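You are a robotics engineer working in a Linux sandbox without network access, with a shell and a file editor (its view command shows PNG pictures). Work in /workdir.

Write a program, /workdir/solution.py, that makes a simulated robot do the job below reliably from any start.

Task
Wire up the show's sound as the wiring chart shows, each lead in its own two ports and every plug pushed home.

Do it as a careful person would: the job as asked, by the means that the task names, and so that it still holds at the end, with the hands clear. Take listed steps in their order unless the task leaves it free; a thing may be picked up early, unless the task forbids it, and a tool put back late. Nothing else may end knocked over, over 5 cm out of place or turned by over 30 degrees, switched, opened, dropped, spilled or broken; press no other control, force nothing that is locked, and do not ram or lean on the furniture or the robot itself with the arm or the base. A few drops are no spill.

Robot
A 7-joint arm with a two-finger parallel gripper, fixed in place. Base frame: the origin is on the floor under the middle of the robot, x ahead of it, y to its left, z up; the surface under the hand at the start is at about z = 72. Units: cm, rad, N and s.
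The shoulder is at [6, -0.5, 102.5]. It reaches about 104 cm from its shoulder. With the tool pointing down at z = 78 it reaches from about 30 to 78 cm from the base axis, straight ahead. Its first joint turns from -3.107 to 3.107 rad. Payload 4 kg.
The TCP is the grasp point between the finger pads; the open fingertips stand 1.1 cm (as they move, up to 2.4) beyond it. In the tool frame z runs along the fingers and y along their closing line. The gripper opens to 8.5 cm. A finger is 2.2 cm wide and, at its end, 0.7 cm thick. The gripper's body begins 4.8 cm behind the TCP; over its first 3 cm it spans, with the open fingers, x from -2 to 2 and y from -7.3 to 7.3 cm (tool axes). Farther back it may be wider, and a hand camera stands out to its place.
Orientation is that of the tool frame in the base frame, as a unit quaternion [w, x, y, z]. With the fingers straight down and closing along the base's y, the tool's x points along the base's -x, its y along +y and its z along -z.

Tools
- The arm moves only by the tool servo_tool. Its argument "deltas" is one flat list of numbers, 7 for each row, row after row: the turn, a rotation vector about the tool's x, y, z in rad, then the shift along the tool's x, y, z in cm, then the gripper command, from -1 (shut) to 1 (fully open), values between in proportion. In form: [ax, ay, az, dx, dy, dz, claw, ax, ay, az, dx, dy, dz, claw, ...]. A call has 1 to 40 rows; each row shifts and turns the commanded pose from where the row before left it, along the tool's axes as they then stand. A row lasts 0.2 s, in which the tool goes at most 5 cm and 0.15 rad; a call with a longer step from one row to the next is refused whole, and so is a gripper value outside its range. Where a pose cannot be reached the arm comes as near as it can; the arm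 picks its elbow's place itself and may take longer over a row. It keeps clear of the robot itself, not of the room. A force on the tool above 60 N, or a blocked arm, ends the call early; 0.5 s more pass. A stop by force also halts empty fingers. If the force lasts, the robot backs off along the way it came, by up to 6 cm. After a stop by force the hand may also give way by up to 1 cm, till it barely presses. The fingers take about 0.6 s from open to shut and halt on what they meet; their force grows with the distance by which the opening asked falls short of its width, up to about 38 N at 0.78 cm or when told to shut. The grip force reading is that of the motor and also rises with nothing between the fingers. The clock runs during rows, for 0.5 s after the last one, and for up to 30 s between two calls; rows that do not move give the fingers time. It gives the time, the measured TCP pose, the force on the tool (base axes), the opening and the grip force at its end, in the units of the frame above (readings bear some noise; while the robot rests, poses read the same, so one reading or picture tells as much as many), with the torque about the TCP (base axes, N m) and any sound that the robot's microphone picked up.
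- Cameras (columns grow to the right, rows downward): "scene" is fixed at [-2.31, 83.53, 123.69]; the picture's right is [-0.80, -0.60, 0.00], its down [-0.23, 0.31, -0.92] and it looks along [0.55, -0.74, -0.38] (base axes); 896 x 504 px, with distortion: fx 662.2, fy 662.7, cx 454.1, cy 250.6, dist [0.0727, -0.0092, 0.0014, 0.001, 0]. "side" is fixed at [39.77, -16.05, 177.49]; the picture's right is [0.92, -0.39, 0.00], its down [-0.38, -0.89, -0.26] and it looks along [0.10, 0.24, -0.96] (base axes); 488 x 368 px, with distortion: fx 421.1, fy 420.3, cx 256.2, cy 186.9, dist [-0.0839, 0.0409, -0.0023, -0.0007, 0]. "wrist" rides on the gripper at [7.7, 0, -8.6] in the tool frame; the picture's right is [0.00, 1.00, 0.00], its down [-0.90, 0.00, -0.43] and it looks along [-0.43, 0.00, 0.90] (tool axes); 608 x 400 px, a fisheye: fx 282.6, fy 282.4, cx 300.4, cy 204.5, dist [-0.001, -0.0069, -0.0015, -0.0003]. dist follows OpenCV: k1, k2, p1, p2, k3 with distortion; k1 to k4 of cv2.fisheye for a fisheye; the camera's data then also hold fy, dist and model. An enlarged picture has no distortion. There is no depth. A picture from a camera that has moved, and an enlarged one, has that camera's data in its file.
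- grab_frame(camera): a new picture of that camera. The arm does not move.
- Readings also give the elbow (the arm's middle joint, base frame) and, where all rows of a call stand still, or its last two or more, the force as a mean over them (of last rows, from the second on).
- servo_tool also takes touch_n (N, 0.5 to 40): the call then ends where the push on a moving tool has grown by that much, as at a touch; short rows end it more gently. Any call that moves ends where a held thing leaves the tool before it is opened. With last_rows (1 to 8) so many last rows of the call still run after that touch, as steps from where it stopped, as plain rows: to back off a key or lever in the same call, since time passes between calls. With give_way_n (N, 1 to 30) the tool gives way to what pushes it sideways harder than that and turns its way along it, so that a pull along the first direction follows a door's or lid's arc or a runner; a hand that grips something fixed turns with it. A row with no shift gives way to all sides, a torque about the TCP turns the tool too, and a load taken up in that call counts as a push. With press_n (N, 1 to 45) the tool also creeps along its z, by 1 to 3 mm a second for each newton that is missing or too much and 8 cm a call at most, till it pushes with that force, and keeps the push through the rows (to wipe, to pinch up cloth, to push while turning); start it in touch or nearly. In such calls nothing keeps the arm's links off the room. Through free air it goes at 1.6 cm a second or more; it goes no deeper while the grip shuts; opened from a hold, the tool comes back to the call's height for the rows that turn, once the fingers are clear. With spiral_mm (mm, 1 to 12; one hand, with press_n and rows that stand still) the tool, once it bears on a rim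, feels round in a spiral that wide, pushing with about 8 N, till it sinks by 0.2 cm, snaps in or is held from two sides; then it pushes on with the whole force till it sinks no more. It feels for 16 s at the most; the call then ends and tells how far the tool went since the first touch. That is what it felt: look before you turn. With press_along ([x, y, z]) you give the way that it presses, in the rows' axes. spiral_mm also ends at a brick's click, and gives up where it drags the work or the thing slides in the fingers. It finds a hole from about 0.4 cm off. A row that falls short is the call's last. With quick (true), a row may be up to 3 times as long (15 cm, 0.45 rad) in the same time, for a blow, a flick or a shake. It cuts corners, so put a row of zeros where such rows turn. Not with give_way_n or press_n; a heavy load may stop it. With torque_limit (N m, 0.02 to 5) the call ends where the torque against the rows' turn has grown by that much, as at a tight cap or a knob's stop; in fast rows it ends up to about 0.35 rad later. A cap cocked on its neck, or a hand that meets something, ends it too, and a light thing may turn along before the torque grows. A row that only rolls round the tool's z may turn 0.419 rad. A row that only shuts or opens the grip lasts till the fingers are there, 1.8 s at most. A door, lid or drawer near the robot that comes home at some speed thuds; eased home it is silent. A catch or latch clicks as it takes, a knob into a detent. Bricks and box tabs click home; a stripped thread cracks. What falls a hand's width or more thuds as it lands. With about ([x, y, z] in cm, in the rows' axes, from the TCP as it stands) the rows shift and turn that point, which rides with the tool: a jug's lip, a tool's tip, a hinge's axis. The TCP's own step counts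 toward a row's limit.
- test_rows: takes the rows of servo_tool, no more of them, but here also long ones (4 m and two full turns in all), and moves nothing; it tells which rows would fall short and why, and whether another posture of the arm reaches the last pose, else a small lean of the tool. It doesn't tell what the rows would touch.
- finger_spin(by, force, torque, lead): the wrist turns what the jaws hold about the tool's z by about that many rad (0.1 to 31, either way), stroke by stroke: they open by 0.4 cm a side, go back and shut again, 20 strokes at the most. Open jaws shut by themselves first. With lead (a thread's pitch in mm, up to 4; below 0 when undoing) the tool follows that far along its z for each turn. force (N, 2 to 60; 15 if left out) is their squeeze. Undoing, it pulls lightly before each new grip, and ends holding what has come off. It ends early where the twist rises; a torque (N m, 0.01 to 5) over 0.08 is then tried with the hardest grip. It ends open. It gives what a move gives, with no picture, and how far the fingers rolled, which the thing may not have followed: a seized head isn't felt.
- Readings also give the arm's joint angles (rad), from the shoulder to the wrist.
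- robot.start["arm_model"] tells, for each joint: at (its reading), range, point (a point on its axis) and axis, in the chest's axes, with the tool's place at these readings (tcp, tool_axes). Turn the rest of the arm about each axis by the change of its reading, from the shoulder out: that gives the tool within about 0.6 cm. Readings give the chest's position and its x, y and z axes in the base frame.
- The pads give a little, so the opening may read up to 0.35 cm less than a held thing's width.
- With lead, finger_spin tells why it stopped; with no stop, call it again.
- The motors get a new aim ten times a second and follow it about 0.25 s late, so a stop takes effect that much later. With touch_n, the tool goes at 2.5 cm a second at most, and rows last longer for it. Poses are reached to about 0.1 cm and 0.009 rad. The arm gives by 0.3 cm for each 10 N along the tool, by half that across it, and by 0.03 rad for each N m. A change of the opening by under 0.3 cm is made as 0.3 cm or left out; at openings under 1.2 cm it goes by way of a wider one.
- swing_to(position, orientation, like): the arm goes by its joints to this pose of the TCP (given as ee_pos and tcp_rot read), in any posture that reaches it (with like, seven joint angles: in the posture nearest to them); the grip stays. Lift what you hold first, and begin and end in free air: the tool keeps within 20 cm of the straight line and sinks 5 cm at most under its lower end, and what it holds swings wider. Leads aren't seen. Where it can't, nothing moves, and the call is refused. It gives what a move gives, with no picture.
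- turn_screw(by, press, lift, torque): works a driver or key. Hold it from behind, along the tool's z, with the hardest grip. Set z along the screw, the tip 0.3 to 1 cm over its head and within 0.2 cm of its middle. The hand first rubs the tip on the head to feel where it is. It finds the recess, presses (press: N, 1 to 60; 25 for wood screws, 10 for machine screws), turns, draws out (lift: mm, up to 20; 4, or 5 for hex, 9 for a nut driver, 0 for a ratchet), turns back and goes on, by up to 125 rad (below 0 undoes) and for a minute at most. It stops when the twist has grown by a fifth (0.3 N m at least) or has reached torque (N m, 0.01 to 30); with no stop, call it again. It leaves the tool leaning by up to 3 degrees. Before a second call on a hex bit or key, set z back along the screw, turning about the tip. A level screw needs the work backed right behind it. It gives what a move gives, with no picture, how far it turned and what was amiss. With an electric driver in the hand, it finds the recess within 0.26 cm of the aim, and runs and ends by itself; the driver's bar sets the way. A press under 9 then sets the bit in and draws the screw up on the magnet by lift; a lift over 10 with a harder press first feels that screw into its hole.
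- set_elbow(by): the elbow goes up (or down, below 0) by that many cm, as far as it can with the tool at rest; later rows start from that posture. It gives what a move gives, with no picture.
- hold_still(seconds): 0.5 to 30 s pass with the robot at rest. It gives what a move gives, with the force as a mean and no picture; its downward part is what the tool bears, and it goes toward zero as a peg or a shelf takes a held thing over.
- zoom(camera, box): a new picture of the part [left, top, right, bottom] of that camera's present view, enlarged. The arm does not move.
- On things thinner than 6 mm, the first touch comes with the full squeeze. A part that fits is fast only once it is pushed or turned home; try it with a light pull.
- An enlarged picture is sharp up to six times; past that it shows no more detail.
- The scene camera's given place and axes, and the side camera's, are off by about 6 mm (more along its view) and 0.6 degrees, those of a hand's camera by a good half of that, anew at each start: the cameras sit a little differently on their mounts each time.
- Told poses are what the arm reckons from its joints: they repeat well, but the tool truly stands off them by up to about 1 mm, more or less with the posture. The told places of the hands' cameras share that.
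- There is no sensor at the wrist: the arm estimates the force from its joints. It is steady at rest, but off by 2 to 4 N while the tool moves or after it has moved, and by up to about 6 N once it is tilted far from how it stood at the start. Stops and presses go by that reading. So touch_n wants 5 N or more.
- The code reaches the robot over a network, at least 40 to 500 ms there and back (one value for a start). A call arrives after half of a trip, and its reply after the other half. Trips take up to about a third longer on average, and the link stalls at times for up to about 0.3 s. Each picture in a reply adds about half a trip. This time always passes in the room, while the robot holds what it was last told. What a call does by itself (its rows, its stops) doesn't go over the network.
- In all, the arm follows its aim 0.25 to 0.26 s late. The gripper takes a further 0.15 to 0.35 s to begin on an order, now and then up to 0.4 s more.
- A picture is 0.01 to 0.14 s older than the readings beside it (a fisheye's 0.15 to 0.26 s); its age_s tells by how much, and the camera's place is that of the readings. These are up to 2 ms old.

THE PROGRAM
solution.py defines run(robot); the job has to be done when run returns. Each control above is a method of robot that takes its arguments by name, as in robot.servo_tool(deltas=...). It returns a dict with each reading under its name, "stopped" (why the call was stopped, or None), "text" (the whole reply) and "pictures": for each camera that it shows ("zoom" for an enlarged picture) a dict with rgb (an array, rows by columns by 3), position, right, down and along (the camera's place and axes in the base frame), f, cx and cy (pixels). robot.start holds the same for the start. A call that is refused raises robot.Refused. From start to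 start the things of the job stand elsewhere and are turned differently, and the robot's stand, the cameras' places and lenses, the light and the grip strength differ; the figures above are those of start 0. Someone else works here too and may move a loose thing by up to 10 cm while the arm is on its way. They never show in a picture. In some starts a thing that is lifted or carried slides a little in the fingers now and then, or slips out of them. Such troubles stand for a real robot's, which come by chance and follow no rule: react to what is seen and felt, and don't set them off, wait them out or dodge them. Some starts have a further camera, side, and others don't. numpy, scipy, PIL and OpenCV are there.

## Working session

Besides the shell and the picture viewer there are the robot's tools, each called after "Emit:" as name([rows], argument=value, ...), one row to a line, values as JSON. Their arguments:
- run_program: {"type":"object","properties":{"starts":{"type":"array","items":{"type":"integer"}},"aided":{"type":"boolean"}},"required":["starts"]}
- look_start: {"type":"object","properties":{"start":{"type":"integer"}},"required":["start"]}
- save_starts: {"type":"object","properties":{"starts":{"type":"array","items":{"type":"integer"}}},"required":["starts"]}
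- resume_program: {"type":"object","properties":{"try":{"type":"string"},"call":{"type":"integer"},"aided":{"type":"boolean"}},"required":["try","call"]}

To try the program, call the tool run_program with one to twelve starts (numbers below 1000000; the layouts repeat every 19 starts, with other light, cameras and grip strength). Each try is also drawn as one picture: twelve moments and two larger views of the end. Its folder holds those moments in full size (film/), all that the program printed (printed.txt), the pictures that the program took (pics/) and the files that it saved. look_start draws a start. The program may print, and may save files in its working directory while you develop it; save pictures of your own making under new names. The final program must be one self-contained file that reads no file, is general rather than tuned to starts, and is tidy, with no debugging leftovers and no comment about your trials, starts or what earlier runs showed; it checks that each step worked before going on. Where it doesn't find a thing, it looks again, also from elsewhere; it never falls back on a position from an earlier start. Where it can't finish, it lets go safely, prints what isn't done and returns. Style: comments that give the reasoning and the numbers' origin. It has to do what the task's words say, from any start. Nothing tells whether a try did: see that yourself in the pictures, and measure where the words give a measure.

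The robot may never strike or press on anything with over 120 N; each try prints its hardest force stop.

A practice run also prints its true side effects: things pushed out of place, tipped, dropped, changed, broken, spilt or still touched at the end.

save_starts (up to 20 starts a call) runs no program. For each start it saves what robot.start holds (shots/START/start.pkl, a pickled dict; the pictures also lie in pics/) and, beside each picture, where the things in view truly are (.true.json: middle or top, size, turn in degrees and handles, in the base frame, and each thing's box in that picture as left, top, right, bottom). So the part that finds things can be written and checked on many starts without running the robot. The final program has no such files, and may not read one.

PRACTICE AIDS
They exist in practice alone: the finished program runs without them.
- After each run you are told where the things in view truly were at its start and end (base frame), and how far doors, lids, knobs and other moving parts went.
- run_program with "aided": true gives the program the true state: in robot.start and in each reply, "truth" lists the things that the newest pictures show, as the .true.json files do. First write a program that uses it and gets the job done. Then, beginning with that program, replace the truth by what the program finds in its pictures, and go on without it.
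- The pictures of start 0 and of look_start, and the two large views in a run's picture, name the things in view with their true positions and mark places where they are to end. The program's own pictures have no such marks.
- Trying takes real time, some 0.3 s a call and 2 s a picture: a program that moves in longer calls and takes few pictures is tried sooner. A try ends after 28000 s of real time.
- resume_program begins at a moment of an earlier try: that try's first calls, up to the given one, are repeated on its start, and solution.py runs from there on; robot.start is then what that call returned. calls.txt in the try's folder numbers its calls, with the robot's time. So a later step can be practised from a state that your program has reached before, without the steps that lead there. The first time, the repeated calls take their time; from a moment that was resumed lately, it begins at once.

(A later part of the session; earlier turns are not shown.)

View /workdir/dev/m1.png

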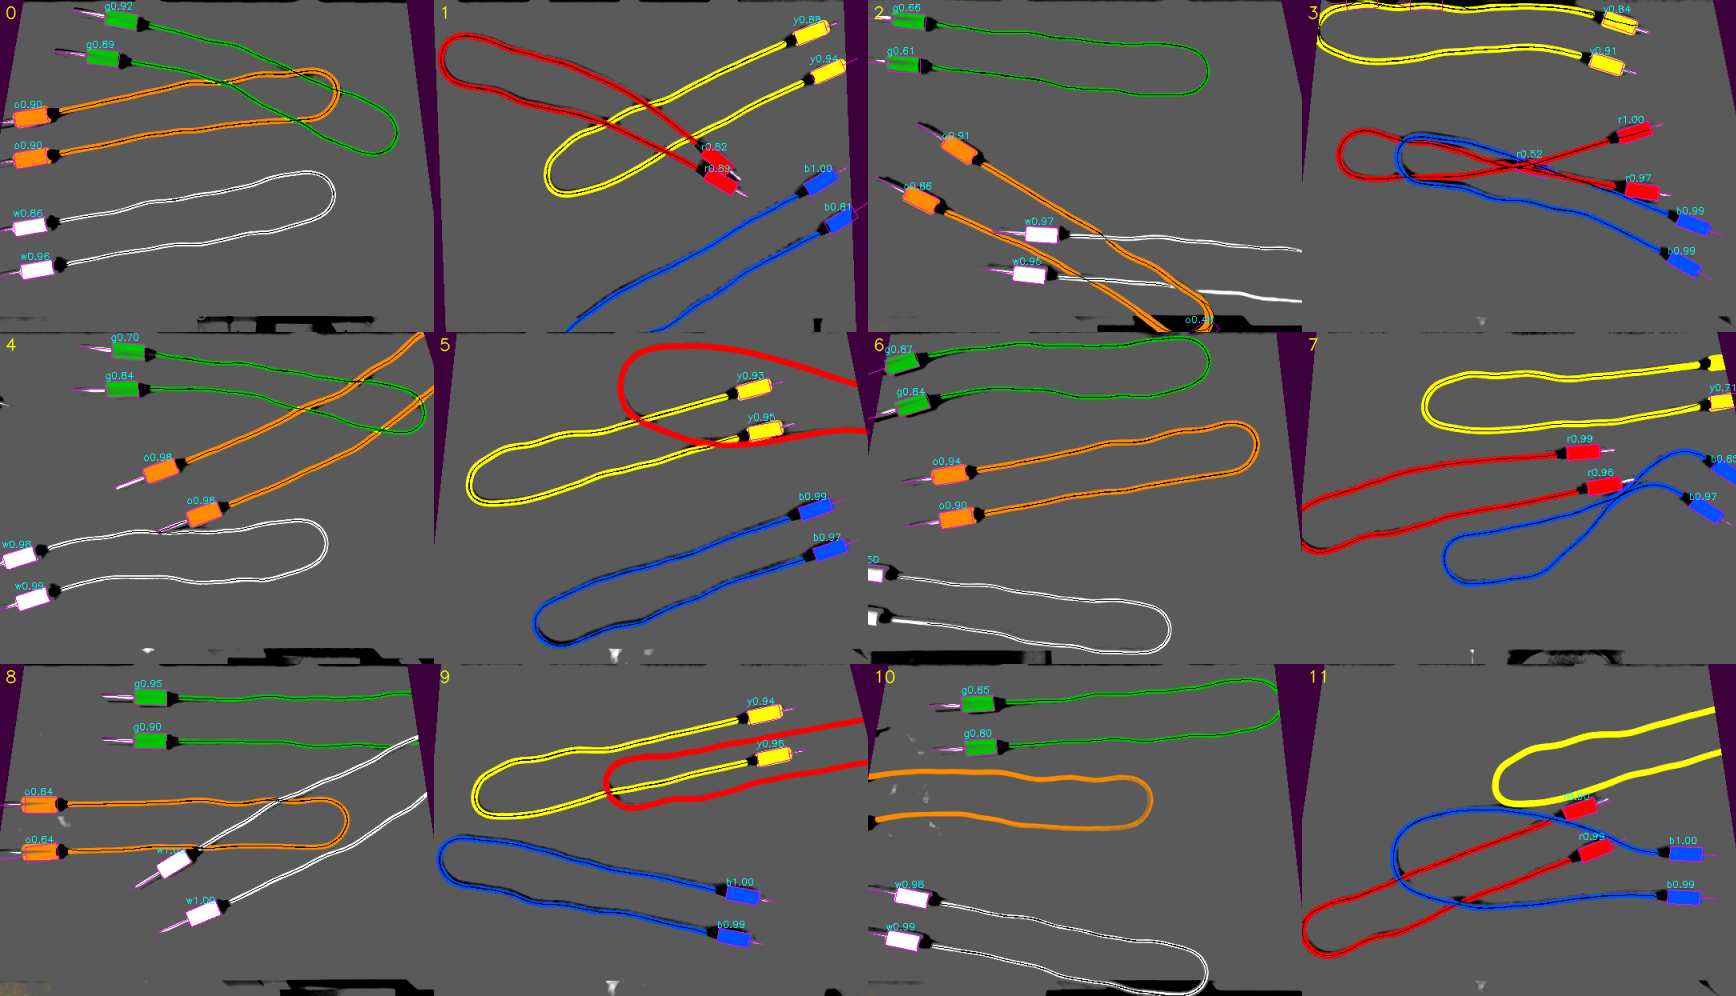

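```bash
cd /workdir; ls; ls dev dev/src runs; wc -l dev/src/*; cat dev/build.sh; cat dev/src/a_core.py
```

```text
__pycache__
dev
pics
runs
shots
solution.py
start0
dev:
base.py
build.sh
debug.py
handview.py
lay.py
lg.py
m1.png
m2.png
m3.png
mont.py
pr.sh
rect.py
rings.py
rough.pkl
rough.py
show.py
sol.py
src
t0.py
t1.py
t2.py

dev/src:
a_core.py
b_survey.py
d_leads.py
e_plan.py
f_work.py

runs:
002_start1
003_start0
004_start0
005_start0
006_start0
007_start0
008_start0
009_start0
010_start0
011_start0
012_start0
012_start1
012_start10
012_start11
012_start2
012_start3
012_start4
012_start5
012_start6
012_start7
012_start8
012_start9
  337 dev/src/a_core.py
  241 dev/src/b_survey.py
  157 dev/src/d_leads.py
  167 dev/src/e_plan.py
  145 dev/src/f_work.py
 1047 total
#!/bin/bash
# build.sh [test-file]  -> solution.py with harness ; build.sh final -> clean
cd /workdir
if [ "$1" = final ]; then cat dev/src/*.py > solution.py; else cat dev/src/*.py $@ dev/debug.py > solution.py; fi
cat dev/src/*.py > dev/sol.py
python3 -m py_compile solution.py && wc -l solution.py
"""Patch the six leads between the sound boxes as the wiring chart shows.

The hand camera finds the row of ports and, from the same pictures, its own true place on
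the hand.  Each plug is then looked for on the table, taken by its barrel, measured in the
fingers, felt into its port and pushed until it is home.  A plug that can't be taken where
it lies is first moved into the open.  At the end every port is looked at again.

Lengths are in cm, angles in rad.  Once the ports are found, all places are in the "desk
frame": the box fronts are the plane x = 0, x points into them, y runs to the left along
them and z = 0 is the table top.  A pose of the hand is (x, y, z, yaw, tilt, roll): the
middle of the shut fingertips, the heading of the hand's camera side, how far the fingers
point ahead of straight down, and the roll about the heading.
"""
import itertools

import cv2
import numpy as np
from scipy import ndimage, optimize, sparse
from scipy.sparse import csgraph
from scipy.spatial.transform import Rotation

rad = np.radians

TABLE_Z = 72.0      # the task's figure for the table top, base frame
TIP = 2.4           # the task's figure: shut fingertips beyond the TCP
FULL_OPEN = 8.5
STILL = 3           # rows of rest (0.2 s each) that let the arm settle for a picture

# The equipment, as measured in enlarged pictures.  The ports' places along the row only
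# tell which ring is which; each port is measured anew.
PORT_PATTERN = {
    "HOST OUT": 36.0, "GUEST OUT": 28.0, "STOVE OUT": 20.0,
    "MIXER IN 1": 11.8, "MIXER IN 2": 7.4, "MIXER IN 3": 3.0,
    "MIXER A": -3.0, "MIXER B": -7.4, "MIXER MON": -11.8,
    "RECORDER A": -20.3, "RECORDER B": -25.1, "SPEAKER IN": -35.7,
}
PORT_Z = 4.0        # ports above the table
RING_R = 0.87       # the grey ring round each port

# The two sizes of plug: the barrel's radius, and the pin's radius and length.  The mini
# plugs belong in the six ports on the left, whose holes are the narrow ones.  Behind each
# barrel a black sleeve leads to the cord.
MINI, JACK = (0.6, 0.175, 1.4), (0.7, 0.32, 3.0)
BARREL, SLEEVE, CORD_R = 2.8, 1.0, 0.225
CORD_LENGTH = 48.0
STRIP = 28.0        # depth of the table before the boxes


class Trouble(Exception):
    """A step did not work; the text says what was seen or felt."""


# ---------------------------------------------------------------------------- geometry

def wrap(angle):
    return (angle + np.pi) % (2 * np.pi) - np.pi


def unit(v):
    return v / np.linalg.norm(v, axis=-1, keepdims=True)


def heading(yaw):
    return np.stack([np.cos(yaw), np.sin(yaw), np.zeros_like(yaw)], -1)


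def flat(places, z=0.0):
    """Points at height z from places on the table that are given as x + iy."""
    return np.stack([places.real, places.imag, np.full(places.shape, z)], -1)


def tool_axes(pose):
    """The tool's x, y, z as columns, for one pose or an array of them."""
    angles = np.asarray(pose, float)[..., [3, 5, 4]] * [1, 1, -1]
    return Rotation.from_euler("ZXY", angles).as_matrix() * [1, -1, -1]


def pose_from(tip, axes, near_yaw):
    yaw, roll, pitch = Rotation.from_matrix(axes * [1, -1, -1]).as_euler("ZXY")
    return np.r_[tip, near_yaw + wrap(yaw - near_yaw), -pitch, roll]


def shifted(pose, shift):
    return np.r_[pose[:3] + shift, pose[3:]]


def grid(*values):
    """Every combination of the values, one to a row."""
    return np.array(list(itertools.product(*values)), float)


class Frame:
    """A level frame, given by its origin and its yaw in the base frame."""

    def __init__(self, x=0.0, y=0.0, yaw=0.0):
        self.origin = np.array([x, y, TABLE_Z])
        self.yaw = yaw
        self.axes = Rotation.from_euler("z", yaw).as_matrix()

    def from_base(self, points):
        return (np.asarray(points) - self.origin) @ self.axes

    def to_base(self, points):
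        return np.asarray(points) @ self.axes.T + self.origin


class View:
    """A picture with its camera placed in a frame.

    mount corrects the told place: a rotation vector and a shift, in the camera's own axes.
    """

    def __init__(self, picture, frame, mount=np.zeros(6)):
        self.picture = picture
        self.rgb = picture["rgb"]
        told = np.column_stack([picture[k] for k in ("right", "down", "along")])
        self.position = frame.from_base(picture["position"] + told @ mount[3:])
        self.axes = frame.axes.T @ told @ Rotation.from_rotvec(mount[:3]).as_matrix()
        self.f = np.array([picture["f"], picture.get("fy", picture["f"])])
        self.centre = np.array([picture["cx"], picture["cy"]])

    def project(self, points):
        return self.pixels((points - self.position) @ self.axes)

    def pixels(self, local):
        """Pixels of points that are given in the camera's own axes."""
        xy, depth = local[..., :2], local[..., 2:]
        model, k = self.picture.get("model"), self.picture.get("dist")
        if model == "fisheye":
            r = np.linalg.norm(xy, axis=-1, keepdims=True) + 1e-9
            t = np.arctan2(r, depth)
            xy = xy / r * t * np.polyval(np.r_[k[::-1], 1], t * t)
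        else:
            xy = xy / np.maximum(depth, 1e-3)
            if model == "radial":       # the tangential terms are under a pixel
                r2 = np.minimum((xy * xy).sum(-1, keepdims=True), 2.0)
                xy = xy * np.polyval([k[4], k[1], k[0], 1], r2)
        return xy * self.f + self.centre

    def rays(self, pixels):
        """Unit rays through pixels of an enlarged (so undistorted) picture."""
        xy = (np.asarray(pixels) - self.centre) / self.f
        return unit(xy @ self.axes[:, :2].T + self.axes[:, 2])

    def on_plane(self, pixels, axis, level):
        """Where those rays meet the plane on which that coordinate has that level."""
        rays = self.rays(pixels)
        return self.position + rays * ((level - self.position[axis]) / rays[..., axis, None])

    def sample(self, points):
        """The colours at a 2-D array of points, and which of them lie in the picture."""
        px = self.project(points).astype(np.float32)
        seen = ((px > 0) & (px < np.array(self.rgb.shape[1::-1]) - 1)).all(-1)
        seen &= unit(points - self.position) @ self.axes[:, 2] > 0.5
        colours = cv2.remap(self.rgb, px[..., 0], px[..., 1], cv2.INTER_LINEAR,
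                            borderMode=cv2.BORDER_REPLICATE)
        return colours.astype(np.float32), seen


# ------------------------------------------------------------------------------ the arm

class Arm:
    """The robot's controls, with poses in a frame of our choice."""

    def __init__(self, robot):
        self.robot = robot
        self.reply = start = robot.start
        self.frame = Frame()
        self.mount = np.zeros(6)
        self.opening = FULL_OPEN
        model = start["arm_model"]
        joints = np.array(model["point"]) @ np.array(start["chest axes"]) + start["chest position"]
        self.shoulder = joints[1]
        self.upper_arm = np.linalg.norm(joints[3] - joints[1])
        self.forearm = np.linalg.norm(joints[5] - joints[3])
        self.wrist_to_tip = np.linalg.norm(joints[5] - start["ee_pos"]) + TIP
        # With the elbow up, the yaw is the sum of the first and the last joint.  Counting
        # it on from there, without wrapping, keeps every turn inside that joint's range.
        self.aim = np.zeros(6)
        self.aim[3] = self.azimuth(self.frame.from_base(start["ee_pos"])) + start["joint angles"][6]
        self.aim = self.measured()
        self.lens = View(start["pictures"]["wrist"], self.frame)
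        axes = tool_axes(self.aim)
        self.told_camera = ((self.lens.position - self.aim[:3]) @ axes, axes.T @ self.lens.axes)

    def measured(self):
        w, x, y, z = self.reply["tcp_rot"]
        axes = self.frame.axes.T @ Rotation.from_quat([x, y, z, w]).as_matrix()
        tip = self.frame.from_base(self.reply["ee_pos"]) + TIP * axes[:, 2]
        return pose_from(tip, axes, self.aim[3])

    def force(self):
        return np.array(self.reply.get("mean force", self.reply["wrist_force"])) @ self.frame.axes

    def use_frame(self, frame):
        self.aim[:3] = frame.from_base(self.frame.to_base(self.aim[:3]))
        self.aim[3] += self.frame.yaw - frame.yaw
        self.frame = frame

    def camera_in_tool(self):
        """The hand camera's place (from the fingertips) and axes, in the tool's axes."""
        place, axes = self.told_camera
        turn = Rotation.from_rotvec(self.mount[:3]).as_matrix()
        return place + axes @ self.mount[3:], axes @ turn

    # Reach.

    def azimuth(self, points):
        """The heading from the shoulder to the points; it doesn't jump anywhere in front."""
        d = self.frame.to_base(points) - self.shoulder
        return np.arctan2(d[..., 1], d[..., 0]) - self.frame.yaw

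    def unwound(self, poses):
        """The same poses, with yaws that put the last joint inside its range."""
        poses = np.array(poses, float)
        azimuth = self.azimuth(poses[..., :3] - self.wrist_to_tip * tool_axes(poses)[..., 2])
        poses[..., 3] = azimuth + wrap(poses[..., 3] - azimuth)
        return poses

    def strain(self, poses):
        """How hard poses are on the arm, elbow up: 0 is easy, from 1 on they are shunned.

        Joint 4 lets the wrist be 24.4 to 73.5 cm from the shoulder, joint 6 bends 2.04 rad
        and joint 7 turns 3.05 rad.  Near those ends the arm swings its elbow far out.
        """
        axes = tool_axes(poses)
        wrist = poses[..., :3] - self.wrist_to_tip * axes[..., 2]
        line = wrist - self.frame.from_base(self.shoulder)
        span = np.linalg.norm(line, axis=-1)
        corner = (self.forearm ** 2 + span ** 2 - self.upper_arm ** 2) / (2 * self.forearm * span)
        slope = np.arcsin(line[..., 2] / span) - np.arccos(np.clip(corner, -1, 1))
        azimuth = self.azimuth(wrist)
        forearm = heading(azimuth) * np.cos(slope)[..., None]
        forearm[..., 2] = np.sin(slope)
        bend = np.arccos(np.clip((forearm * axes[..., 2]).sum(-1), -1, 1))
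        twist = np.abs(wrap(poses[..., 3] - azimuth))
        over_base = np.linalg.norm(line[..., :2], axis=-1)
        return np.max([(32 - span) / 6.5, (span - 66) / 6, (bend - 1.6) / 0.3, (twist - 2.0) / 0.95,
                       (22 - over_base) / 10, np.zeros_like(span)], axis=0)

    # Moving.

    def call(self, name, **arguments):
        self.reply = getattr(self.robot, name)(**arguments)
        return self.reply

    def rows(self, poses, step, turn=0.14):
        """Rows from the present aim through the poses, each with the pose it ends at."""
        rows, last = [], self.aim
        for goal in poses:
            start, change = last, goal - last
            angle = np.linalg.norm(change[3:])
            plain_roll = not np.any(np.abs(np.r_[start[4:], goal[4:], change[:3]]) > 1e-6)
            count = max((np.linalg.norm(change[:3]) + TIP * np.linalg.norm(change[4:])) / step,
                        angle * (1 + abs(np.sin(goal[5]))) ** 0.5 / (0.4 if plain_roll else turn))
            for share in np.linspace(0, 1, int(count) + 2)[1:]:
                pose = start + share * change
                a, b = tool_axes(last), tool_axes(pose)
                shift = (pose[:3] - TIP * b[:, 2] - last[:3] + TIP * a[:, 2]) @ a
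                rows.append((np.r_[Rotation.from_matrix(a.T @ b).as_rotvec(), shift], pose))
                last = pose
        return rows

    def deltas(self, steps):
        claw = 2 * self.opening / FULL_OPEN - 1
        return [float(v) for step in steps for v in (*step, claw)]

    def can(self, *poses):
        """Whether the arm, from its present posture, can follow this way."""
        for step, turn in ((4.0, 0.14), (8.0, 0.3), (20.0, 0.7)):
            rows = self.rows(poses, step, turn)
            if len(rows) <= 40:
                break
        try:
            reply = self.robot.test_rows(deltas=self.deltas(r for r, _ in rows))
        except self.robot.Refused:
            return False
        return "fall short" not in reply["text"]

    def move(self, *poses, step=4.0, rest=0, **options):
        """Go through the poses, step cm to a row, then stand for rest rows.

        Gives False if the arm was stopped or fell short.
        """
        rows = self.rows(poses, step) + [(np.zeros(6), poses[-1])] * rest
        for i in range(0, len(rows), 40):
            part = rows[i:i + 40]
            reply = self.call("servo_tool", deltas=self.deltas(r for r, _ in part), **options)
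            self.aim = part[-1][1]
            if reply["stopped"] or "out of reach" in reply["text"]:
                self.aim = self.measured()
                return False
        return True

    def grip(self, opening):
        """Drive the fingers to this opening; gives the opening that they reached."""
        self.opening = opening
        return self.call("servo_tool", deltas=self.deltas([np.zeros(6)]))["opening"]

    def swing(self, pose):
        """Go to the pose by the joints, into the plain posture with the elbow up."""
        pose = self.unwound(pose)
        axes = self.frame.axes @ tool_axes(pose)
        azimuth = self.azimuth(pose[:3])
        like = [azimuth + self.frame.yaw, 0.4, 0.0, 1.7, 0.0, 1.0, pose[3] - azimuth]
        self.call("swing_to", position=(self.frame.to_base(pose[:3]) - TIP * axes[:, 2]).tolist(),
                  orientation=np.roll(Rotation.from_matrix(axes).as_quat(), 1).tolist(),
                  like=[float(q) for q in like])
        self.aim = pose
        self.aim = self.measured()

    def is_plain(self):
        """Whether the elbow is about up and the wrist not turned over, as strain assumes."""
        q = self.reply["joint angles"]
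        return q[1] > -0.45 and abs(q[2]) < 0.7 and abs(q[4]) < 1.3

    # Looking.

    def pixels_from(self, poses, points):
        """Where the points would lie in the hand camera's picture: poses by points by 2."""
        place, camera_axes = self.camera_in_tool()
        local = (points - poses[:, None, :3]) @ tool_axes(poses)
        return self.lens.pixels((local - place) @ camera_axes)

    def look(self, points):
        """An enlarged picture from the hand camera, just wide enough for the points.

        The picture is a quarter of a second old, so the move before it has to end with
        STILL rows of rest.
        """
        px = self.pixels_from(self.measured()[None], np.asarray(points, float))[0]
        size = np.array(self.lens.rgb.shape[1::-1])
        low = np.clip(px.min(0), 1, size - 42)
        high = np.clip(px.max(0), low + 40, size - 1)
        picture = self.robot.zoom(camera="wrist", box=np.r_[low, high].tolist())["pictures"]["zoom"]
        return View(picture, self.frame, self.mount)
```

```bash
cd /workdir; cat dev/src/b_survey.py
```

```text
# -------------------------------------------------------------------- finding the ports

def guess_rows(views):
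    """Rough frames for the row of boxes from wide pictures, the likeliest first.

    Seen from above, the row is a dark bar, 78 cm long, beside a brighter strip of table
    with thin coloured lines on it.
    """
    ticks = np.arange(-100, 100, 0.5)
    x, y = np.meshgrid(ticks + 20, ticks, indexing="ij")
    shades, coloured = [], []
    for view in views:
        rgb, seen = view.sample(np.dstack([x, y, np.full_like(x, PORT_Z)]))
        shades.append((np.log(rgb.mean(2) + 8) * seen, seen))
        rgb, seen = view.sample(np.dstack([x, y, np.full_like(x, 0.3)]))
        tint = (rgb + 10) / (rgb + 10).mean(2, keepdims=True)
        around = cv2.medianBlur(np.clip(tint * 80, 0, 255).astype(np.uint8), 11) / 80
        thin = (np.linalg.norm(tint - around, axis=2) > 0.25) & seen
        coloured.append(cv2.dilate(thin.astype(np.uint8), np.ones((3, 3))))
    leads = np.sum(coloured, 0) >= 2        # on the table top, two views agree

    def strip(image, depth, length, ahead):
        return np.roll(cv2.blur(image, (2 * length, 2 * depth)), -2 * ahead, 0)

    guesses = []
    for yaw in rad(np.arange(-180, 180, 3)):
        turn = cv2.getRotationMatrix2D((200, 200), -np.degrees(yaw), 1)

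        def turned(image):
            return cv2.warpAffine(image.astype(np.float32), turn, (400, 400))

        contrast = 0
        for shade, seen in shades:
            shade, seen = turned(shade), turned(seen)
            bar, table = strip(seen, 6, 78, 3), strip(seen, 10, 78, -9)
            step = strip(shade, 10, 78, -9) / (table + 1e-3) - strip(shade, 6, 78, 3) / (bar + 1e-3)
            contrast = contrast + np.minimum(bar, table) * np.clip(step, -1, 0.9)
        score = np.maximum(contrast, 0) * np.maximum(strip(turned(leads), 24, 76, -13), 0)
        i, j = np.unravel_index(score.argmax(), score.shape)
        column, row = cv2.invertAffineTransform(turn) @ [j, i, 1]
        # The boxes' shadow makes the bar begin about 3 cm early.
        front = np.array([row / 2 - 80, column / 2 - 100, 0]) + 3 * heading(yaw)
        guesses.append((score[i, j], Frame(front[0], front[1], yaw)))
    frames = []
    for _, frame in sorted(guesses, key=lambda guess: -guess[0]):
        faces_robot = frame.from_base(np.zeros(3))[0] < -30
        if faces_robot and all(abs(wrap(frame.yaw - other.yaw)) > 0.35 for other in frames):
            frames.append(frame)
    return frames[:4]


def ellipse_points(ellipse, scale):
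    """48 points round an OpenCV ellipse that is enlarged by scale (one value or 48)."""
    centre, (a, b), angle = ellipse
    t = np.linspace(0, 2 * np.pi, 48, endpoint=False)
    z = (a * np.cos(t) + 1j * b * np.sin(t)) / 2 * scale * np.exp(1j * rad(angle))
    return np.stack([z.real, z.imag], -1) + centre


def find_rings(view):
    """Outlines (48 pixels each) of evenly bright rings with a dark middle on a dark ground."""
    grey = cv2.GaussianBlur(view.rgb.min(2).astype(np.float32), (0, 0), 0.8)

    def shades(ellipse, scales):
        px = np.stack([ellipse_points(ellipse, s) for s in scales])
        return ndimage.map_coordinates(grey, [px[..., 1], px[..., 0]], order=1, mode="nearest")

    rings = []
    for level in 16 * 1.17 ** np.arange(16):    # the light varies, so try many levels
        contours, _ = cv2.findContours((grey > level).astype(np.uint8), cv2.RETR_LIST,
                                       cv2.CHAIN_APPROX_NONE)
        for contour in contours:
            if not 30 < len(contour) < 900:
                continue
            ellipse = cv2.fitEllipse(contour)
            centre, (a, b), _ = ellipse
            if not (a > 6 and b < 5 * a and abs(cv2.contourArea(contour) / (np.pi * a * b / 4) - 1) < 0.04):
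                continue
            if any(np.linalg.norm(ring.mean(0) - centre) < b / 2 for ring in rings):
                continue
            band = shades(ellipse, (0.68, 0.8))
            bright, ground = np.median(band), np.median(shades(ellipse, [1.25]))
            if (bright < 1.3 * ground or shades(ellipse, [0.08]).mean() > 0.75 * bright
                    or band.std() > 0.25 * (bright - ground)):
                continue
            # The outline is where the shade falls most steeply on the way out.
            scales = np.linspace(0.7, 1.3, 25)
            fall = np.maximum(-np.diff(shades(ellipse, scales), axis=0), 0) ** 2
            edge = ((scales[1:] + scales[:-1]) / 2) @ fall / (fall.sum(0) + 1e-9)
            rings.append(ellipse_points(cv2.fitEllipse(ellipse_points(ellipse, edge).astype(np.float32)), 1))
    return rings


class Survey:
    """Gathers the rings seen from several places and works out the ports from them."""

    def __init__(self, arm):
        self.arm = arm
        self.sightings = []     # (picture, pixel of a ring's middle)
        self.pattern = np.array(list(PORT_PATTERN.values()))

    def add(self, view):
        for ring in find_rings(view):
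            # A port's ring has the right size if it is taken to be at the ports' height;
            # the letters O on the boxes are smaller.
            middle = view.on_plane(ring.mean(0), 2, PORT_Z)
            rays = view.rays(ring)
            radius = np.linalg.norm(rays - rays.mean(0), axis=1).max() * np.linalg.norm(middle - view.position)
            if abs(radius / RING_R - 1) < 0.15:
                self.sightings.append((view.picture, ring.mean(0)))

    def places(self):
        frame, mount = self.arm.frame, self.arm.mount
        return np.array([View(picture, frame, mount).on_plane(px, 2, PORT_Z)
                         for picture, px in self.sightings]).reshape(-1, 3)

    def match(self):
        """Lay the pattern of ports on the rings, and move the arm's frame onto it."""
        places = self.places() @ [1, 1j, 0]
        best = (0, None)
        for a, b in itertools.combinations(places, 2):
            for p, q in itertools.combinations(self.pattern, 2):
                if p - q < 8 or abs(abs(a - b) - (p - q)) > 0.8:
                    continue
                left, right = (a, b) if a.imag > b.imag else (b, a)
                along = (left - right) / abs(a - b)
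                miss = np.abs(places[:, None] - (left + (self.pattern - p) * along))
                score = np.maximum(1 - (miss.min(0) / 1.5) ** 2, 0).sum()
                if score > best[0]:
                    best = (score, miss)
        if best[0] < 4.5:       # three evenly spaced ports occur twice in the row
            return False
        near = best[1].min(1) < 1.5
        along, origin = np.polyfit(self.pattern[best[1].argmin(1)[near]], places[near], 1)
        x, y, _ = self.arm.frame.to_base([origin.real, origin.imag, 0])
        self.arm.use_frame(Frame(x, y, self.arm.frame.yaw + np.angle(along / 1j)))
        return True

    def named(self):
        """The sightings that lie on a port, with that port's number."""
        miss = np.abs((self.places() @ [1, 1j, 0])[:, None] - 1j * self.pattern)
        return [(*seen, m.argmin()) for seen, m in zip(self.sightings, miss) if m.min() < 1.5]

    def adjust(self):
        """Fit the camera's mount, the row and each port to all sightings together."""
        arm, named = self.arm, self.named()
        views = [View(picture, arm.frame) for picture, _, _ in named]
        axes = np.array([view.axes for view in views])
        places = np.array([view.position for view in views])
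        rays = np.array([view.rays(px) @ view.axes for view, (_, px, _) in zip(views, named)])
        number = [n for _, _, n in named]

        def ports(v):
            return np.column_stack([v[6] + v[7] * v[9:], v[9:], np.full(12, v[8])])

        def misses(v):
            true_rays = np.einsum("nij,nj->ni", axes, Rotation.from_rotvec(v[:3]).apply(rays))
            return np.cross(true_rays, ports(v)[number] - places - axes @ v[3:6])

        def residuals(v):
            # Each term is divided by its spread: 1 mm for the arm, and the task's
            # 0.35 degrees and 3.5 mm for the mount.
            return np.r_[misses(v).ravel() / 0.1, v[:3] / rad(0.35), v[3:6] / 0.35,
                         (v[8] - PORT_Z) / 0.05, (v[9:] - self.pattern) / 1.0]

        fit = optimize.least_squares(residuals, np.r_[np.zeros(8), PORT_Z, self.pattern],
                                     loss="soft_l1", f_scale=1.5).x
        found = arm.frame.to_base(ports(fit))
        x, y, _ = arm.frame.to_base([fit[6], 0, 0])
        arm.mount = fit[:6]
        arm.use_frame(Frame(x, y, arm.frame.yaw - np.arctan(fit[7])))
        self.miss = np.linalg.norm(misses(fit), axis=1)
        return dict(zip(PORT_PATTERN, arm.frame.from_base(found)))


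def viewing_pose(arm, points, eye, yaw=0.0, tilt=rad(10)):
    """A pose that puts the hand camera near eye and shows the points, clear of the fingers.

    yaw and tilt are wishes.
    """
    wishes = grid((0, -4, 4, 8), (0, -6, 6, -14, 14), (0, 3, 7), rad(np.arange(-165, 166, 15)),
                  rad([-15, 0, 10, 20]), rad([-30, -15, 0, 15, 30]))
    poses = wishes + np.r_[eye, yaw, 0, 0]
    poses[:, :3] -= tool_axes(poses) @ arm.camera_in_tool()[0]
    px = arm.pixels_from(poses, np.asarray(points, float))
    # The fingers begin at row 232 of the picture; its corners are dark.
    outside = np.maximum(np.abs(px - [304, 118]) - [220, 112], 0).sum(-1).max(-1)
    strain = arm.strain(poses)
    cost = (outside / 10 + np.linalg.norm(wishes[:, :3], axis=1) / 6 + 4 * strain + 100 * (strain > 0.8)
            + np.abs(wishes[:, 3]) + 2 * np.abs(poses[:, 4] - tilt) + 2 * np.abs(poses[:, 5]))
    return arm.unwound(poses[cost.argmin()])


def go_high(arm, pose):
    """Go to a pose well above the boxes, and arrive with the elbow up."""
    if not (arm.can(pose) and arm.move(pose, rest=STILL) and arm.is_plain()):
        arm.swing(pose)
        arm.move(pose, rest=STILL)


def front_patch(y, half_width):
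    """The corners of a piece of the box fronts, from the table to above the ports."""
    return grid([0], (y - half_width, y + half_width), (0, 8))


def find_ports(arm):
    """Find the row of boxes, set the arm's frame on it and give each port's place."""
    views = [View(arm.robot.start["pictures"][name], arm.frame) for name in ("scene", "wrist")]
    # Should no guess be right, look all round at the arm's middle reach.
    all_round = [Frame(*(55 * heading(yaw))[:2], yaw) for yaw in rad([0, -45, 45, -90, 90])]
    for frame in guess_rows(views) + all_round:
        arm.use_frame(frame)
        survey = Survey(arm)
        for y in (0, -12, 12):
            # High enough to clear the chart, whose top is 32 cm over the table.
            patch = grid((-6, 6), (y - 16, y + 16), [PORT_Z])
            go_high(arm, viewing_pose(arm, patch, (-24, y, 40), arm.azimuth(np.array([-24, y, 0])) + 1.5))
            survey.add(arm.look(patch))
            if survey.match():
                break
        else:
            continue
        break
    else:
        raise Trouble("the row of ports was not found")

    # Three passes with the hand turned and tilted differently part the mount's errors
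    # from the ports' places.  The eye sees the fronts at about 45 degrees.
    stations = [25, 0, -25]
    for twist, tilt in ((rad(100), 0), (0, rad(20)), (rad(-100), 0)):
        for y in stations:
            patch, eye = front_patch(y, 14), np.array([-20, 0.9 * y, 32])
            go_high(arm, viewing_pose(arm, patch, eye, arm.azimuth(eye) + twist, tilt))
            survey.add(arm.look(patch))
        stations.reverse()
    survey.match()
    survey.adjust()
    arm.survey = survey
    return survey.adjust()
```

```bash
cd /workdir; cat dev/src/d_leads.py dev/src/e_plan.py
```

```text
# -------------------------------------------------------------------- finding the leads

# Hues in degrees, once the table is made grey; white has none.
HUES = {"red": 0, "orange": 25, "yellow": 49, "green": 125, "blue": 218}
COLOURS = [*HUES, "white"]


class Plug:
    """A plug on the table: the middle of its barrel and the heading of its pin."""

    def __init__(self, colour, size, middle, yaw, score):
        self.colour, self.size, self.middle, self.yaw, self.score = colour, size, middle, yaw, score

    def at(self, ahead):
        return self.middle + np.multiply.outer(ahead, heading(self.yaw))


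def colour_layers(rgb, table):
    """For each colour of lead but white, how much each pixel looks like it, from 0 to 1."""
    hue, saturation, value = cv2.split(cv2.cvtColor((rgb + 4) / (table + 4), cv2.COLOR_RGB2HSV))
    nearest = np.abs(wrap(rad(hue[..., None] - list(HUES.values())))).argmin(-1)
    vivid = np.clip((saturation - 0.25) / 0.2, 0, 1) * (value > 0.25)
    return {colour: vivid * (nearest == i) for i, colour in enumerate(HUES)}


class TopView:
    """The table as seen from straight above, made from one picture, and what lies on it."""

    CELL = 0.07
    LEVEL = 0.6     # the height of the plugs' axes: there the picture is true to place

    def __init__(self, view, low, high, sizes, plugged):
        self.view = view
        self.low = np.maximum(low, (-STRIP - 1, -54))
        x, y = np.meshgrid(np.arange(self.low[0], min(high[0], 0.0), self.CELL),
                           np.arange(self.low[1], min(high[1], 46), self.CELL), indexing="ij")
        self.points = np.dstack([x, y, np.full_like(x, self.LEVEL)])
        rgb, self.seen = view.sample(self.points)
        self.rgb = rgb = cv2.GaussianBlur(rgb, (0, 0), 0.7)
        self.table = np.median(rgb[self.seen & (x > -STRIP)], axis=0)
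        self.layers = colour_layers(rgb, self.table)
        coloured = sum(self.layers.values())

        # White and black are told against the table near by, which has glare and shadows.
        grey = rgb.mean(2)
        coarse = cv2.resize(grey, None, fx=0.25, fy=0.25, interpolation=cv2.INTER_AREA)
        ground = cv2.resize(ndimage.percentile_filter(coarse, 60, size=15), grey.shape[::-1]) + 1.0
        pale = (rgb / self.table).min(2) * self.table.mean()
        full = np.minimum(1.75 * ground, 245) - ground   # glare leaves less room above it
        self.layers["white"] = np.clip((pale - ground) / np.maximum(full, 20) * 3 - 1, 0, 1) * (coloured < 0.3)
        self.dark = np.clip((0.7 - (rgb / self.table).max(2) * self.table.mean() / ground) / 0.2, 0, 1)

        # Plugs that are in their ports hang in front of the table in this picture.
        for port in plugged:
            outline = view.on_plane(view.project(port + grid((0, -4.2), (-0.9, 0.9), (-0.7, 0.7))), 2, self.LEVEL)
            hidden = np.zeros(grey.shape, np.uint8)
            cv2.fillConvexPoly(hidden, cv2.convexHull(self.cells(outline)[:, ::-1].astype(np.int32)), 1)
            self.seen &= hidden == 0
        for layer in (*self.layers.values(), self.dark):
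            layer *= self.seen
        self.filled = np.minimum(sum(self.layers.values()), 1)
        self.plugs = [plug for colour, size in sizes.items() for plug in self.find_plugs(colour, size)]

    def cells(self, points):
        return (points[..., :2] - self.low) / self.CELL

    def read(self, layer, points):
        return ndimage.map_coordinates(layer, np.moveaxis(self.cells(points), -1, 0), order=1, output=float)

    def find_plugs(self, colour, size):
        """Plugs of one colour: a barrel of that colour with the black sleeve at one end."""
        own = self.layers[colour]
        # Another lead may lie over a plug, so its colour counts neither for nor against.
        other = self.filled - own - (self.layers["white"] if colour != "white" else 0)
        barrel = 2 * own - 1 + other
        sleeve = 2 * self.dark - 1 + other
        depth = cv2.distanceTransform((own > 0.5).astype(np.uint8), cv2.DIST_L2, 3) * self.CELL
        starts = self.points[::3, ::3][depth[::3, ::3] > 0.33]

        def score(places, r=size[0]):
            def mean(layer, ahead, aside):
                spots = (places[:, :2] @ [1, 1j])[:, None] + np.exp(1j * places[:, 2:]) * (grid(ahead, aside) @ [1, 1j])
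                return self.read(layer, flat(spots)).mean(1)

            along = np.linspace(-1.25, 1.25, 7)
            return (mean(barrel, along, (0.13 - r, -0.25, 0, 0.25, r - 0.13))
                    - 0.5 * mean(own, along[1:-1], (-r - 0.12, r + 0.12))
                    - 0.3 * mean(own, (-1.6, 1.6), (-0.42, 0.42))
                    + 0.5 * mean(sleeve, (-1.75, -1.95, -2.15), (-0.14, 0, 0.14))) / 1.5

        plugs = []
        places = np.array([(x, y, yaw) for x, y, _ in starts for yaw in rad(np.arange(0, 360, 12))]).reshape(-1, 3)
        scores = score(places)
        while len(scores) and scores.max() > 0.25:
            best = places[scores.argmax()]
            for reach in (0.16, 0.08, 0.04):
                near = best + grid(*[(-1, -0.5, 0, 0.5, 1)] * 3) * [reach, reach, reach * 0.8]
                fits = score(near)
                best = near[fits > fits.max() - 0.003].mean(0)
            plug = Plug(colour, size, np.r_[best[:2], size[0]], best[2], fits.max())
            if plug.score > 0.42:
                plugs.append(plug)
            gap = np.linalg.norm(places[:, None, :2] - plug.at(np.linspace(-1.2, 1.2, 7))[:, :2], axis=2)
            scores[gap.min(1) < 0.8] = 0
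        return plugs

    def trace(self, plug):
        """The cord from a plug on, as far as it can be followed: a point every 0.5 cm."""
        own = self.layers[plug.colour]
        # Going on under another lead costs little, over the bare table much.
        gain = cv2.GaussianBlur(1.5 * own + 0.45 * (self.filled - own), (0, 0), 0.15 / self.CELL) - 0.5
        paths = np.array([[plug.at(-BARREL / 2 - SLEEVE) @ [1, 1j, 0]]])
        yaws, totals = np.array([plug.yaw + np.pi]), np.zeros(1)
        turns = rad(np.arange(-24, 25, 4))      # a cord bends no tighter than 1.2 cm
        best = (0, paths[0])
        for _ in range(int(2 * CORD_LENGTH)):
            yaws = (yaws[:, None] + turns).ravel()
            ends = np.repeat(paths[:, -1], len(turns)) + 0.5 * np.exp(1j * yaws)
            gains = np.where(self.read(self.seen, flat(ends)) > 0.5, self.read(gain, flat(ends)), -0.5)
            totals = (totals[:, None] - 2 * turns ** 2).ravel() + gains
            keep = np.argsort(-totals)[:150]
            paths = np.column_stack([paths[keep // len(turns)], ends[keep]])
            yaws, totals = yaws[keep], totals[keep]
            if totals[0] > best[0]:
                best = (totals[0], paths[0])
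            elif totals[0] < best[0] - 1.5:
                break
        return flat(best[1], CORD_R)

    def draw(self, layer, points, width, value):
        """Set layer to value along a line through the points."""
        cells = np.round(16 * self.cells(points)[:, ::-1]).astype(np.int32)
        cv2.polylines(layer, [cells], False, value, max(1, round(width / self.CELL)), shift=4)

    def heights(self, target=None, cord=None):
        """How high the leads lie at each cell, without one plug and a stretch of its cord."""
        own = self.layers[target.colour].copy() if target else 0
        rest = self.filled - own
        if target:
            self.draw(own, target.at(np.array([-1.6, 1.2])), 2 * target.size[0] + 0.6, 0)
            pin = target.at(np.array([1.4, 1.4 + target.size[2]]))
            self.draw(own, pin, 1.1, 0)
            if target.colour != "white":    # a bare pin glints like the white lead
                glint = self.layers["white"].copy()
                self.draw(glint, pin, 1.1, 0)
                rest = rest - self.layers["white"] + glint
            if cord is not None and len(cord) > 1:
                self.draw(own, cord, 0.95, 0)
        heights = ((own + rest > 0.5) * 2 * CORD_R).astype(np.float32)
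        for plug in self.plugs:
            if plug is not target:
                r, pin_r, pin = plug.size
                self.draw(heights, plug.at(np.array([-2.2, 1.4 + pin - pin_r])), max(2 * pin_r, 0.5), r + 0.35)
                self.draw(heights, plug.at(np.array([-1.1, 1.1])), 2 * r, 2 * r)
        return heights


# ------------------------------------------------------------------------ planning grasps

PAD = 1.1           # half the width of a finger
FINGER = 0.75       # its thickness at the tip


def hand_outline(opening):
    """Points on the hand's outside, from the fingertips, in tool axes.

    The measures were taken from side views of the gripper.
    """
    w = opening / 2
    back = np.r_[0, 0.5, 1.2:11.5:0.7]
    side = np.interp(back, (0, 0.5, 3.3, 4, 8.7, 10, 11.5),
                     (w + FINGER, w + 1.35, w + 1.5, w + 3.05, 6.3, 6.4, 4.5))
    depth = np.interp(back, (3.3, 4), (PAD, 1.4))
    parts = [np.column_stack([i * depth, j * side, -back]) for i in (-1, 1) for j in (-1, 1)]
    parts.append(grid((-1.95, 1.95), (-w - 2, w + 2), -np.arange(3.9, 11.5, 0.9)))     # inner links
    parts += [flat(3.75 * np.exp(1j * rad(np.arange(0, 360, 30))), z) for z in (-11.4, -13, -15, -19, -26)]
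    parts.append(grid((-5.5, -3.3), (-1.5, 1.5), (-10.2, -12, -13.7)))                 # box at the back
    parts += [grid([x], (-1.3, 1.3), [z]) for x, z in ((6.5, -11.5), (7.7, -11), (8.9, -10.4), (10, -12.8))]
    parts.append(grid((4, 7.8), (-4.5, 0, 4.5), (-15.4, -18.4)))                       # wrist module
    return np.concatenate(parts)


def placed(poses, points):
    """Points given in tool axes from the fingertips, for each pose: poses by points by 3."""
    return poses[..., None, :3] + points @ np.swapaxes(tool_axes(poses), -1, -2)


class Desk:
    """The ports, the plugs that are in them, and all that the hand has to keep clear of."""

    def __init__(self, ports):
        self.ports = ports
        self.plugged = {}       # port's name: colour of the lead in it

    def obstacles(self):
        """Boxes as (low corner, high corner); sizes as measured in enlarged pictures."""
        y = {name: port[1] for name, port in self.ports.items()}
        left, speaker = y["HOST OUT"], y["SPEAKER IN"]
        boxes = [
            ((0, speaker - 4.6, -9), (10, left + 3.1, 8.4)),                        # all the fronts
            ((1.5, y["RECORDER B"] - 3.5, 0), (10, y["MIXER IN 1"] + 2.5, 10)),     # knobs and keys
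            ((3.9, y["STOVE OUT"] - 3.1, 0), (7, left + 3.1, 12.5)),                # aerials
            ((0, speaker - 4.6, 0), (9, speaker + 4.6, 14.4)),
            ((11, speaker, 0), (50, left, 34)),                                     # the chart
            ((-30, left + 16, -9), (30, 200, 200)),                                 # a stand by the table
            ((-40, -200, 0), (50, speaker - 19, 15)),                               # ornaments
        ]
        boxes += [(self.ports[name] - (BARREL + SLEEVE, 0.7, 0.7), self.ports[name] + (0, 0.7, 0.7))
                  for name in self.plugged]
        return np.array(boxes, np.float32)

    def clearance(self, poses, opening):
        """The least distance from the hand to an obstacle; below 0 they overlap."""
        points = placed(poses, hand_outline(opening)).astype(np.float32)
        first, last = points.reshape(-1, 3).min(0), points.reshape(-1, 3).max(0)
        least = np.full(poses.shape[:-1], 5.0)
        for low, high in self.obstacles():
            if (first < high + 5).all() and (last > low - 5).all():
                out = np.maximum(low - points, points - high)
                distance = np.linalg.norm(np.maximum(out, 0), axis=-1) + np.minimum(out.max(-1), 0)
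                least = np.minimum(least, distance.min(-1))
        return least


class Hold:
    """Where a plug sits in the hand: the middle of its barrel's front, from the fingertips
    in tool axes, and the hand's tilt at which the plug is level.  The pads see to the rest."""

    def __init__(self, front, tilt):
        self.front, self.tilt = np.array([front[0], 0, front[2]]), tilt

    def at(self, ahead):
        return self.front + np.multiply.outer(ahead, [np.cos(self.tilt), 0, np.sin(self.tilt)])

    def pose(self, front, roll):
        """The hand's pose that has the barrel's front there, pointing into the boxes."""
        pose = np.array([0, 0, 0, 0, self.tilt, roll])
        return shifted(pose, front - tool_axes(pose) @ self.front)


class Grasp:
    """A pose to shut the fingers in, their opening before, and the width they should meet."""

    def __init__(self, kind, pose, opening, width, cost):
        self.kind, self.pose, self.opening, self.width, self.cost = kind, pose, opening, width, cost

    def above(self, height):
        """On the way in: straight above, but for the hand's roll."""
        yaw, _, roll = self.pose[3:]
        return shifted(self.pose, height * (np.array([0, 0, 1]) - np.tan(roll) * heading(yaw + np.pi / 2)))

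    def hold(self, plug):
        return Hold((plug.at(BARREL / 2) - self.pose[:3]) @ tool_axes(self.pose), self.pose[4])


def crushing(top, heights, poses, opening, width):
    """How deep, on average, the fingers would press into leads on their way down and shut."""
    sweep = np.linspace(width / 2, opening / 2 + FINGER + 0.1, 9)
    along = np.linspace(-PAD - 0.1, PAD + 0.1, 9)
    knuckle = opening / 2 + np.array([1.05, 1.35])
    points = placed(poses, np.concatenate([grid(along, np.r_[-sweep, sweep], [0]),
                                           grid(along[2:-2], np.r_[-knuckle, knuckle], [-0.5])]))
    return np.maximum(top.read(heights, points) - np.maximum(points[..., 2], 0.05), 0).mean(1)


def cheapest(arm, desk, kind, poses, opening, width, cost, count=12):
    """The cheapest of the poses that the arm reaches and that clear the boxes, as grasps."""
    poses = arm.unwound(poses)
    strain = arm.strain(poses)
    cost = cost + 2 * strain ** 2
    order = np.array([i for i in np.argsort(cost) if strain[i] < 1 and cost[i] < 10], int)
    grasps = []
    for part in np.array_split(order, len(order) // 300 + 1):
        if len(grasps) >= count or not len(part):
            break
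        clear = desk.clearance(poses[part], opening)
        grasps += [Grasp(kind, poses[i], opening, width, cost[i] + max(0, 0.7 - c))
                   for i, c in zip(part, clear) if c > 0.2]
    return grasps


def across(points, yaws, tilts, rolls, floors, opening):
    """Poses that take a round thing, at points on its axis, with the lowest corner of the
    fingers at the heights floors; and how long a line the pads then touch on it."""
    lowest = PAD * np.abs(np.sin(tilts)) * np.cos(rolls) + (opening / 2 + FINGER) * np.abs(np.sin(rolls))
    past = (points[:, 2] - floors - lowest) / np.cos(rolls)
    tips = points + (past * np.sin(rolls))[:, None] * heading(yaws + np.pi / 2)
    tips[:, 2] = floors + lowest
    touch = PAD + np.clip(past / np.maximum(np.abs(np.tan(tilts)), 0.1), -PAD, PAD)
    return np.column_stack([tips, yaws, tilts, rolls]), touch


def plugging_grasps(arm, desk, top, plug):
    """Grasps across the barrel from which the plug can go straight into a port.

    The camera is on the pin's side, where it sees the pin.  The fingers point some 14
    degrees ahead, which lifts the camera over the boxes and keeps the links off their
    fronts, and take the barrel's rear two thirds.
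    """
    heights, r = top.heights(plug), plug.size[0]
    ahead, turn, tilt, roll = grid((-0.45, -0.7, -0.25), rad([0, -7, 7]), rad([6, 10, 14, 18]),
                                   rad(np.arange(-12, 13, 3))).T
    grasps = []
    for gap in (0.5, 0.3):
        opening = 2 * (r + gap)
        poses, touch = across(plug.at(ahead), plug.yaw + turn, tilt, roll, 0.05, opening)
        cost = (150 * crushing(top, heights, poses, opening, 2 * r) + 3 * np.abs(turn) + 3 * np.abs(roll)
                + 3 * np.abs(tilt - rad(14)) + np.abs(ahead + 0.45) + 2 * (0.5 - gap) + 10 * (touch < 1.15))
        grasps += cheapest(arm, desk, "plug", poses, opening, 2 * r, cost)
    return sorted((grasp for grasp in grasps if grasp.cost < 3), key=lambda grasp: grasp.cost)


def end_grasps(arm, desk, top, plug, press=0.0):
    """Grasps on the barrel's two end faces, over the pin and the sleeve."""
    heights, r = top.heights(plug, top.trace(plug)[:6]), plug.size[0]
    side, off, tilt, turn = grid((-1, 1), (0, -0.35, 0.35, 0.7), rad([4, 8, 12, 16, 20, 25]), rad([0, -6, 6])).T
    yaws = plug.yaw + side * np.pi / 2 + turn
    tips = plug.middle - (off * np.cos(tilt))[:, None] * heading(yaws)
    tips[:, 2] = r + 0.38 - press - off * np.sin(tilt)
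    poses = np.column_stack([tips, yaws, tilt, 0 * tilt])
    cost = 1 + 150 * crushing(top, heights, poses, 3.6, BARREL) + np.abs(off) + 2 * tilt + 4 * np.abs(turn)
    return sorted(cheapest(arm, desk, "ends", poses, 3.6, BARREL, cost), key=lambda grasp: grasp.cost)
```

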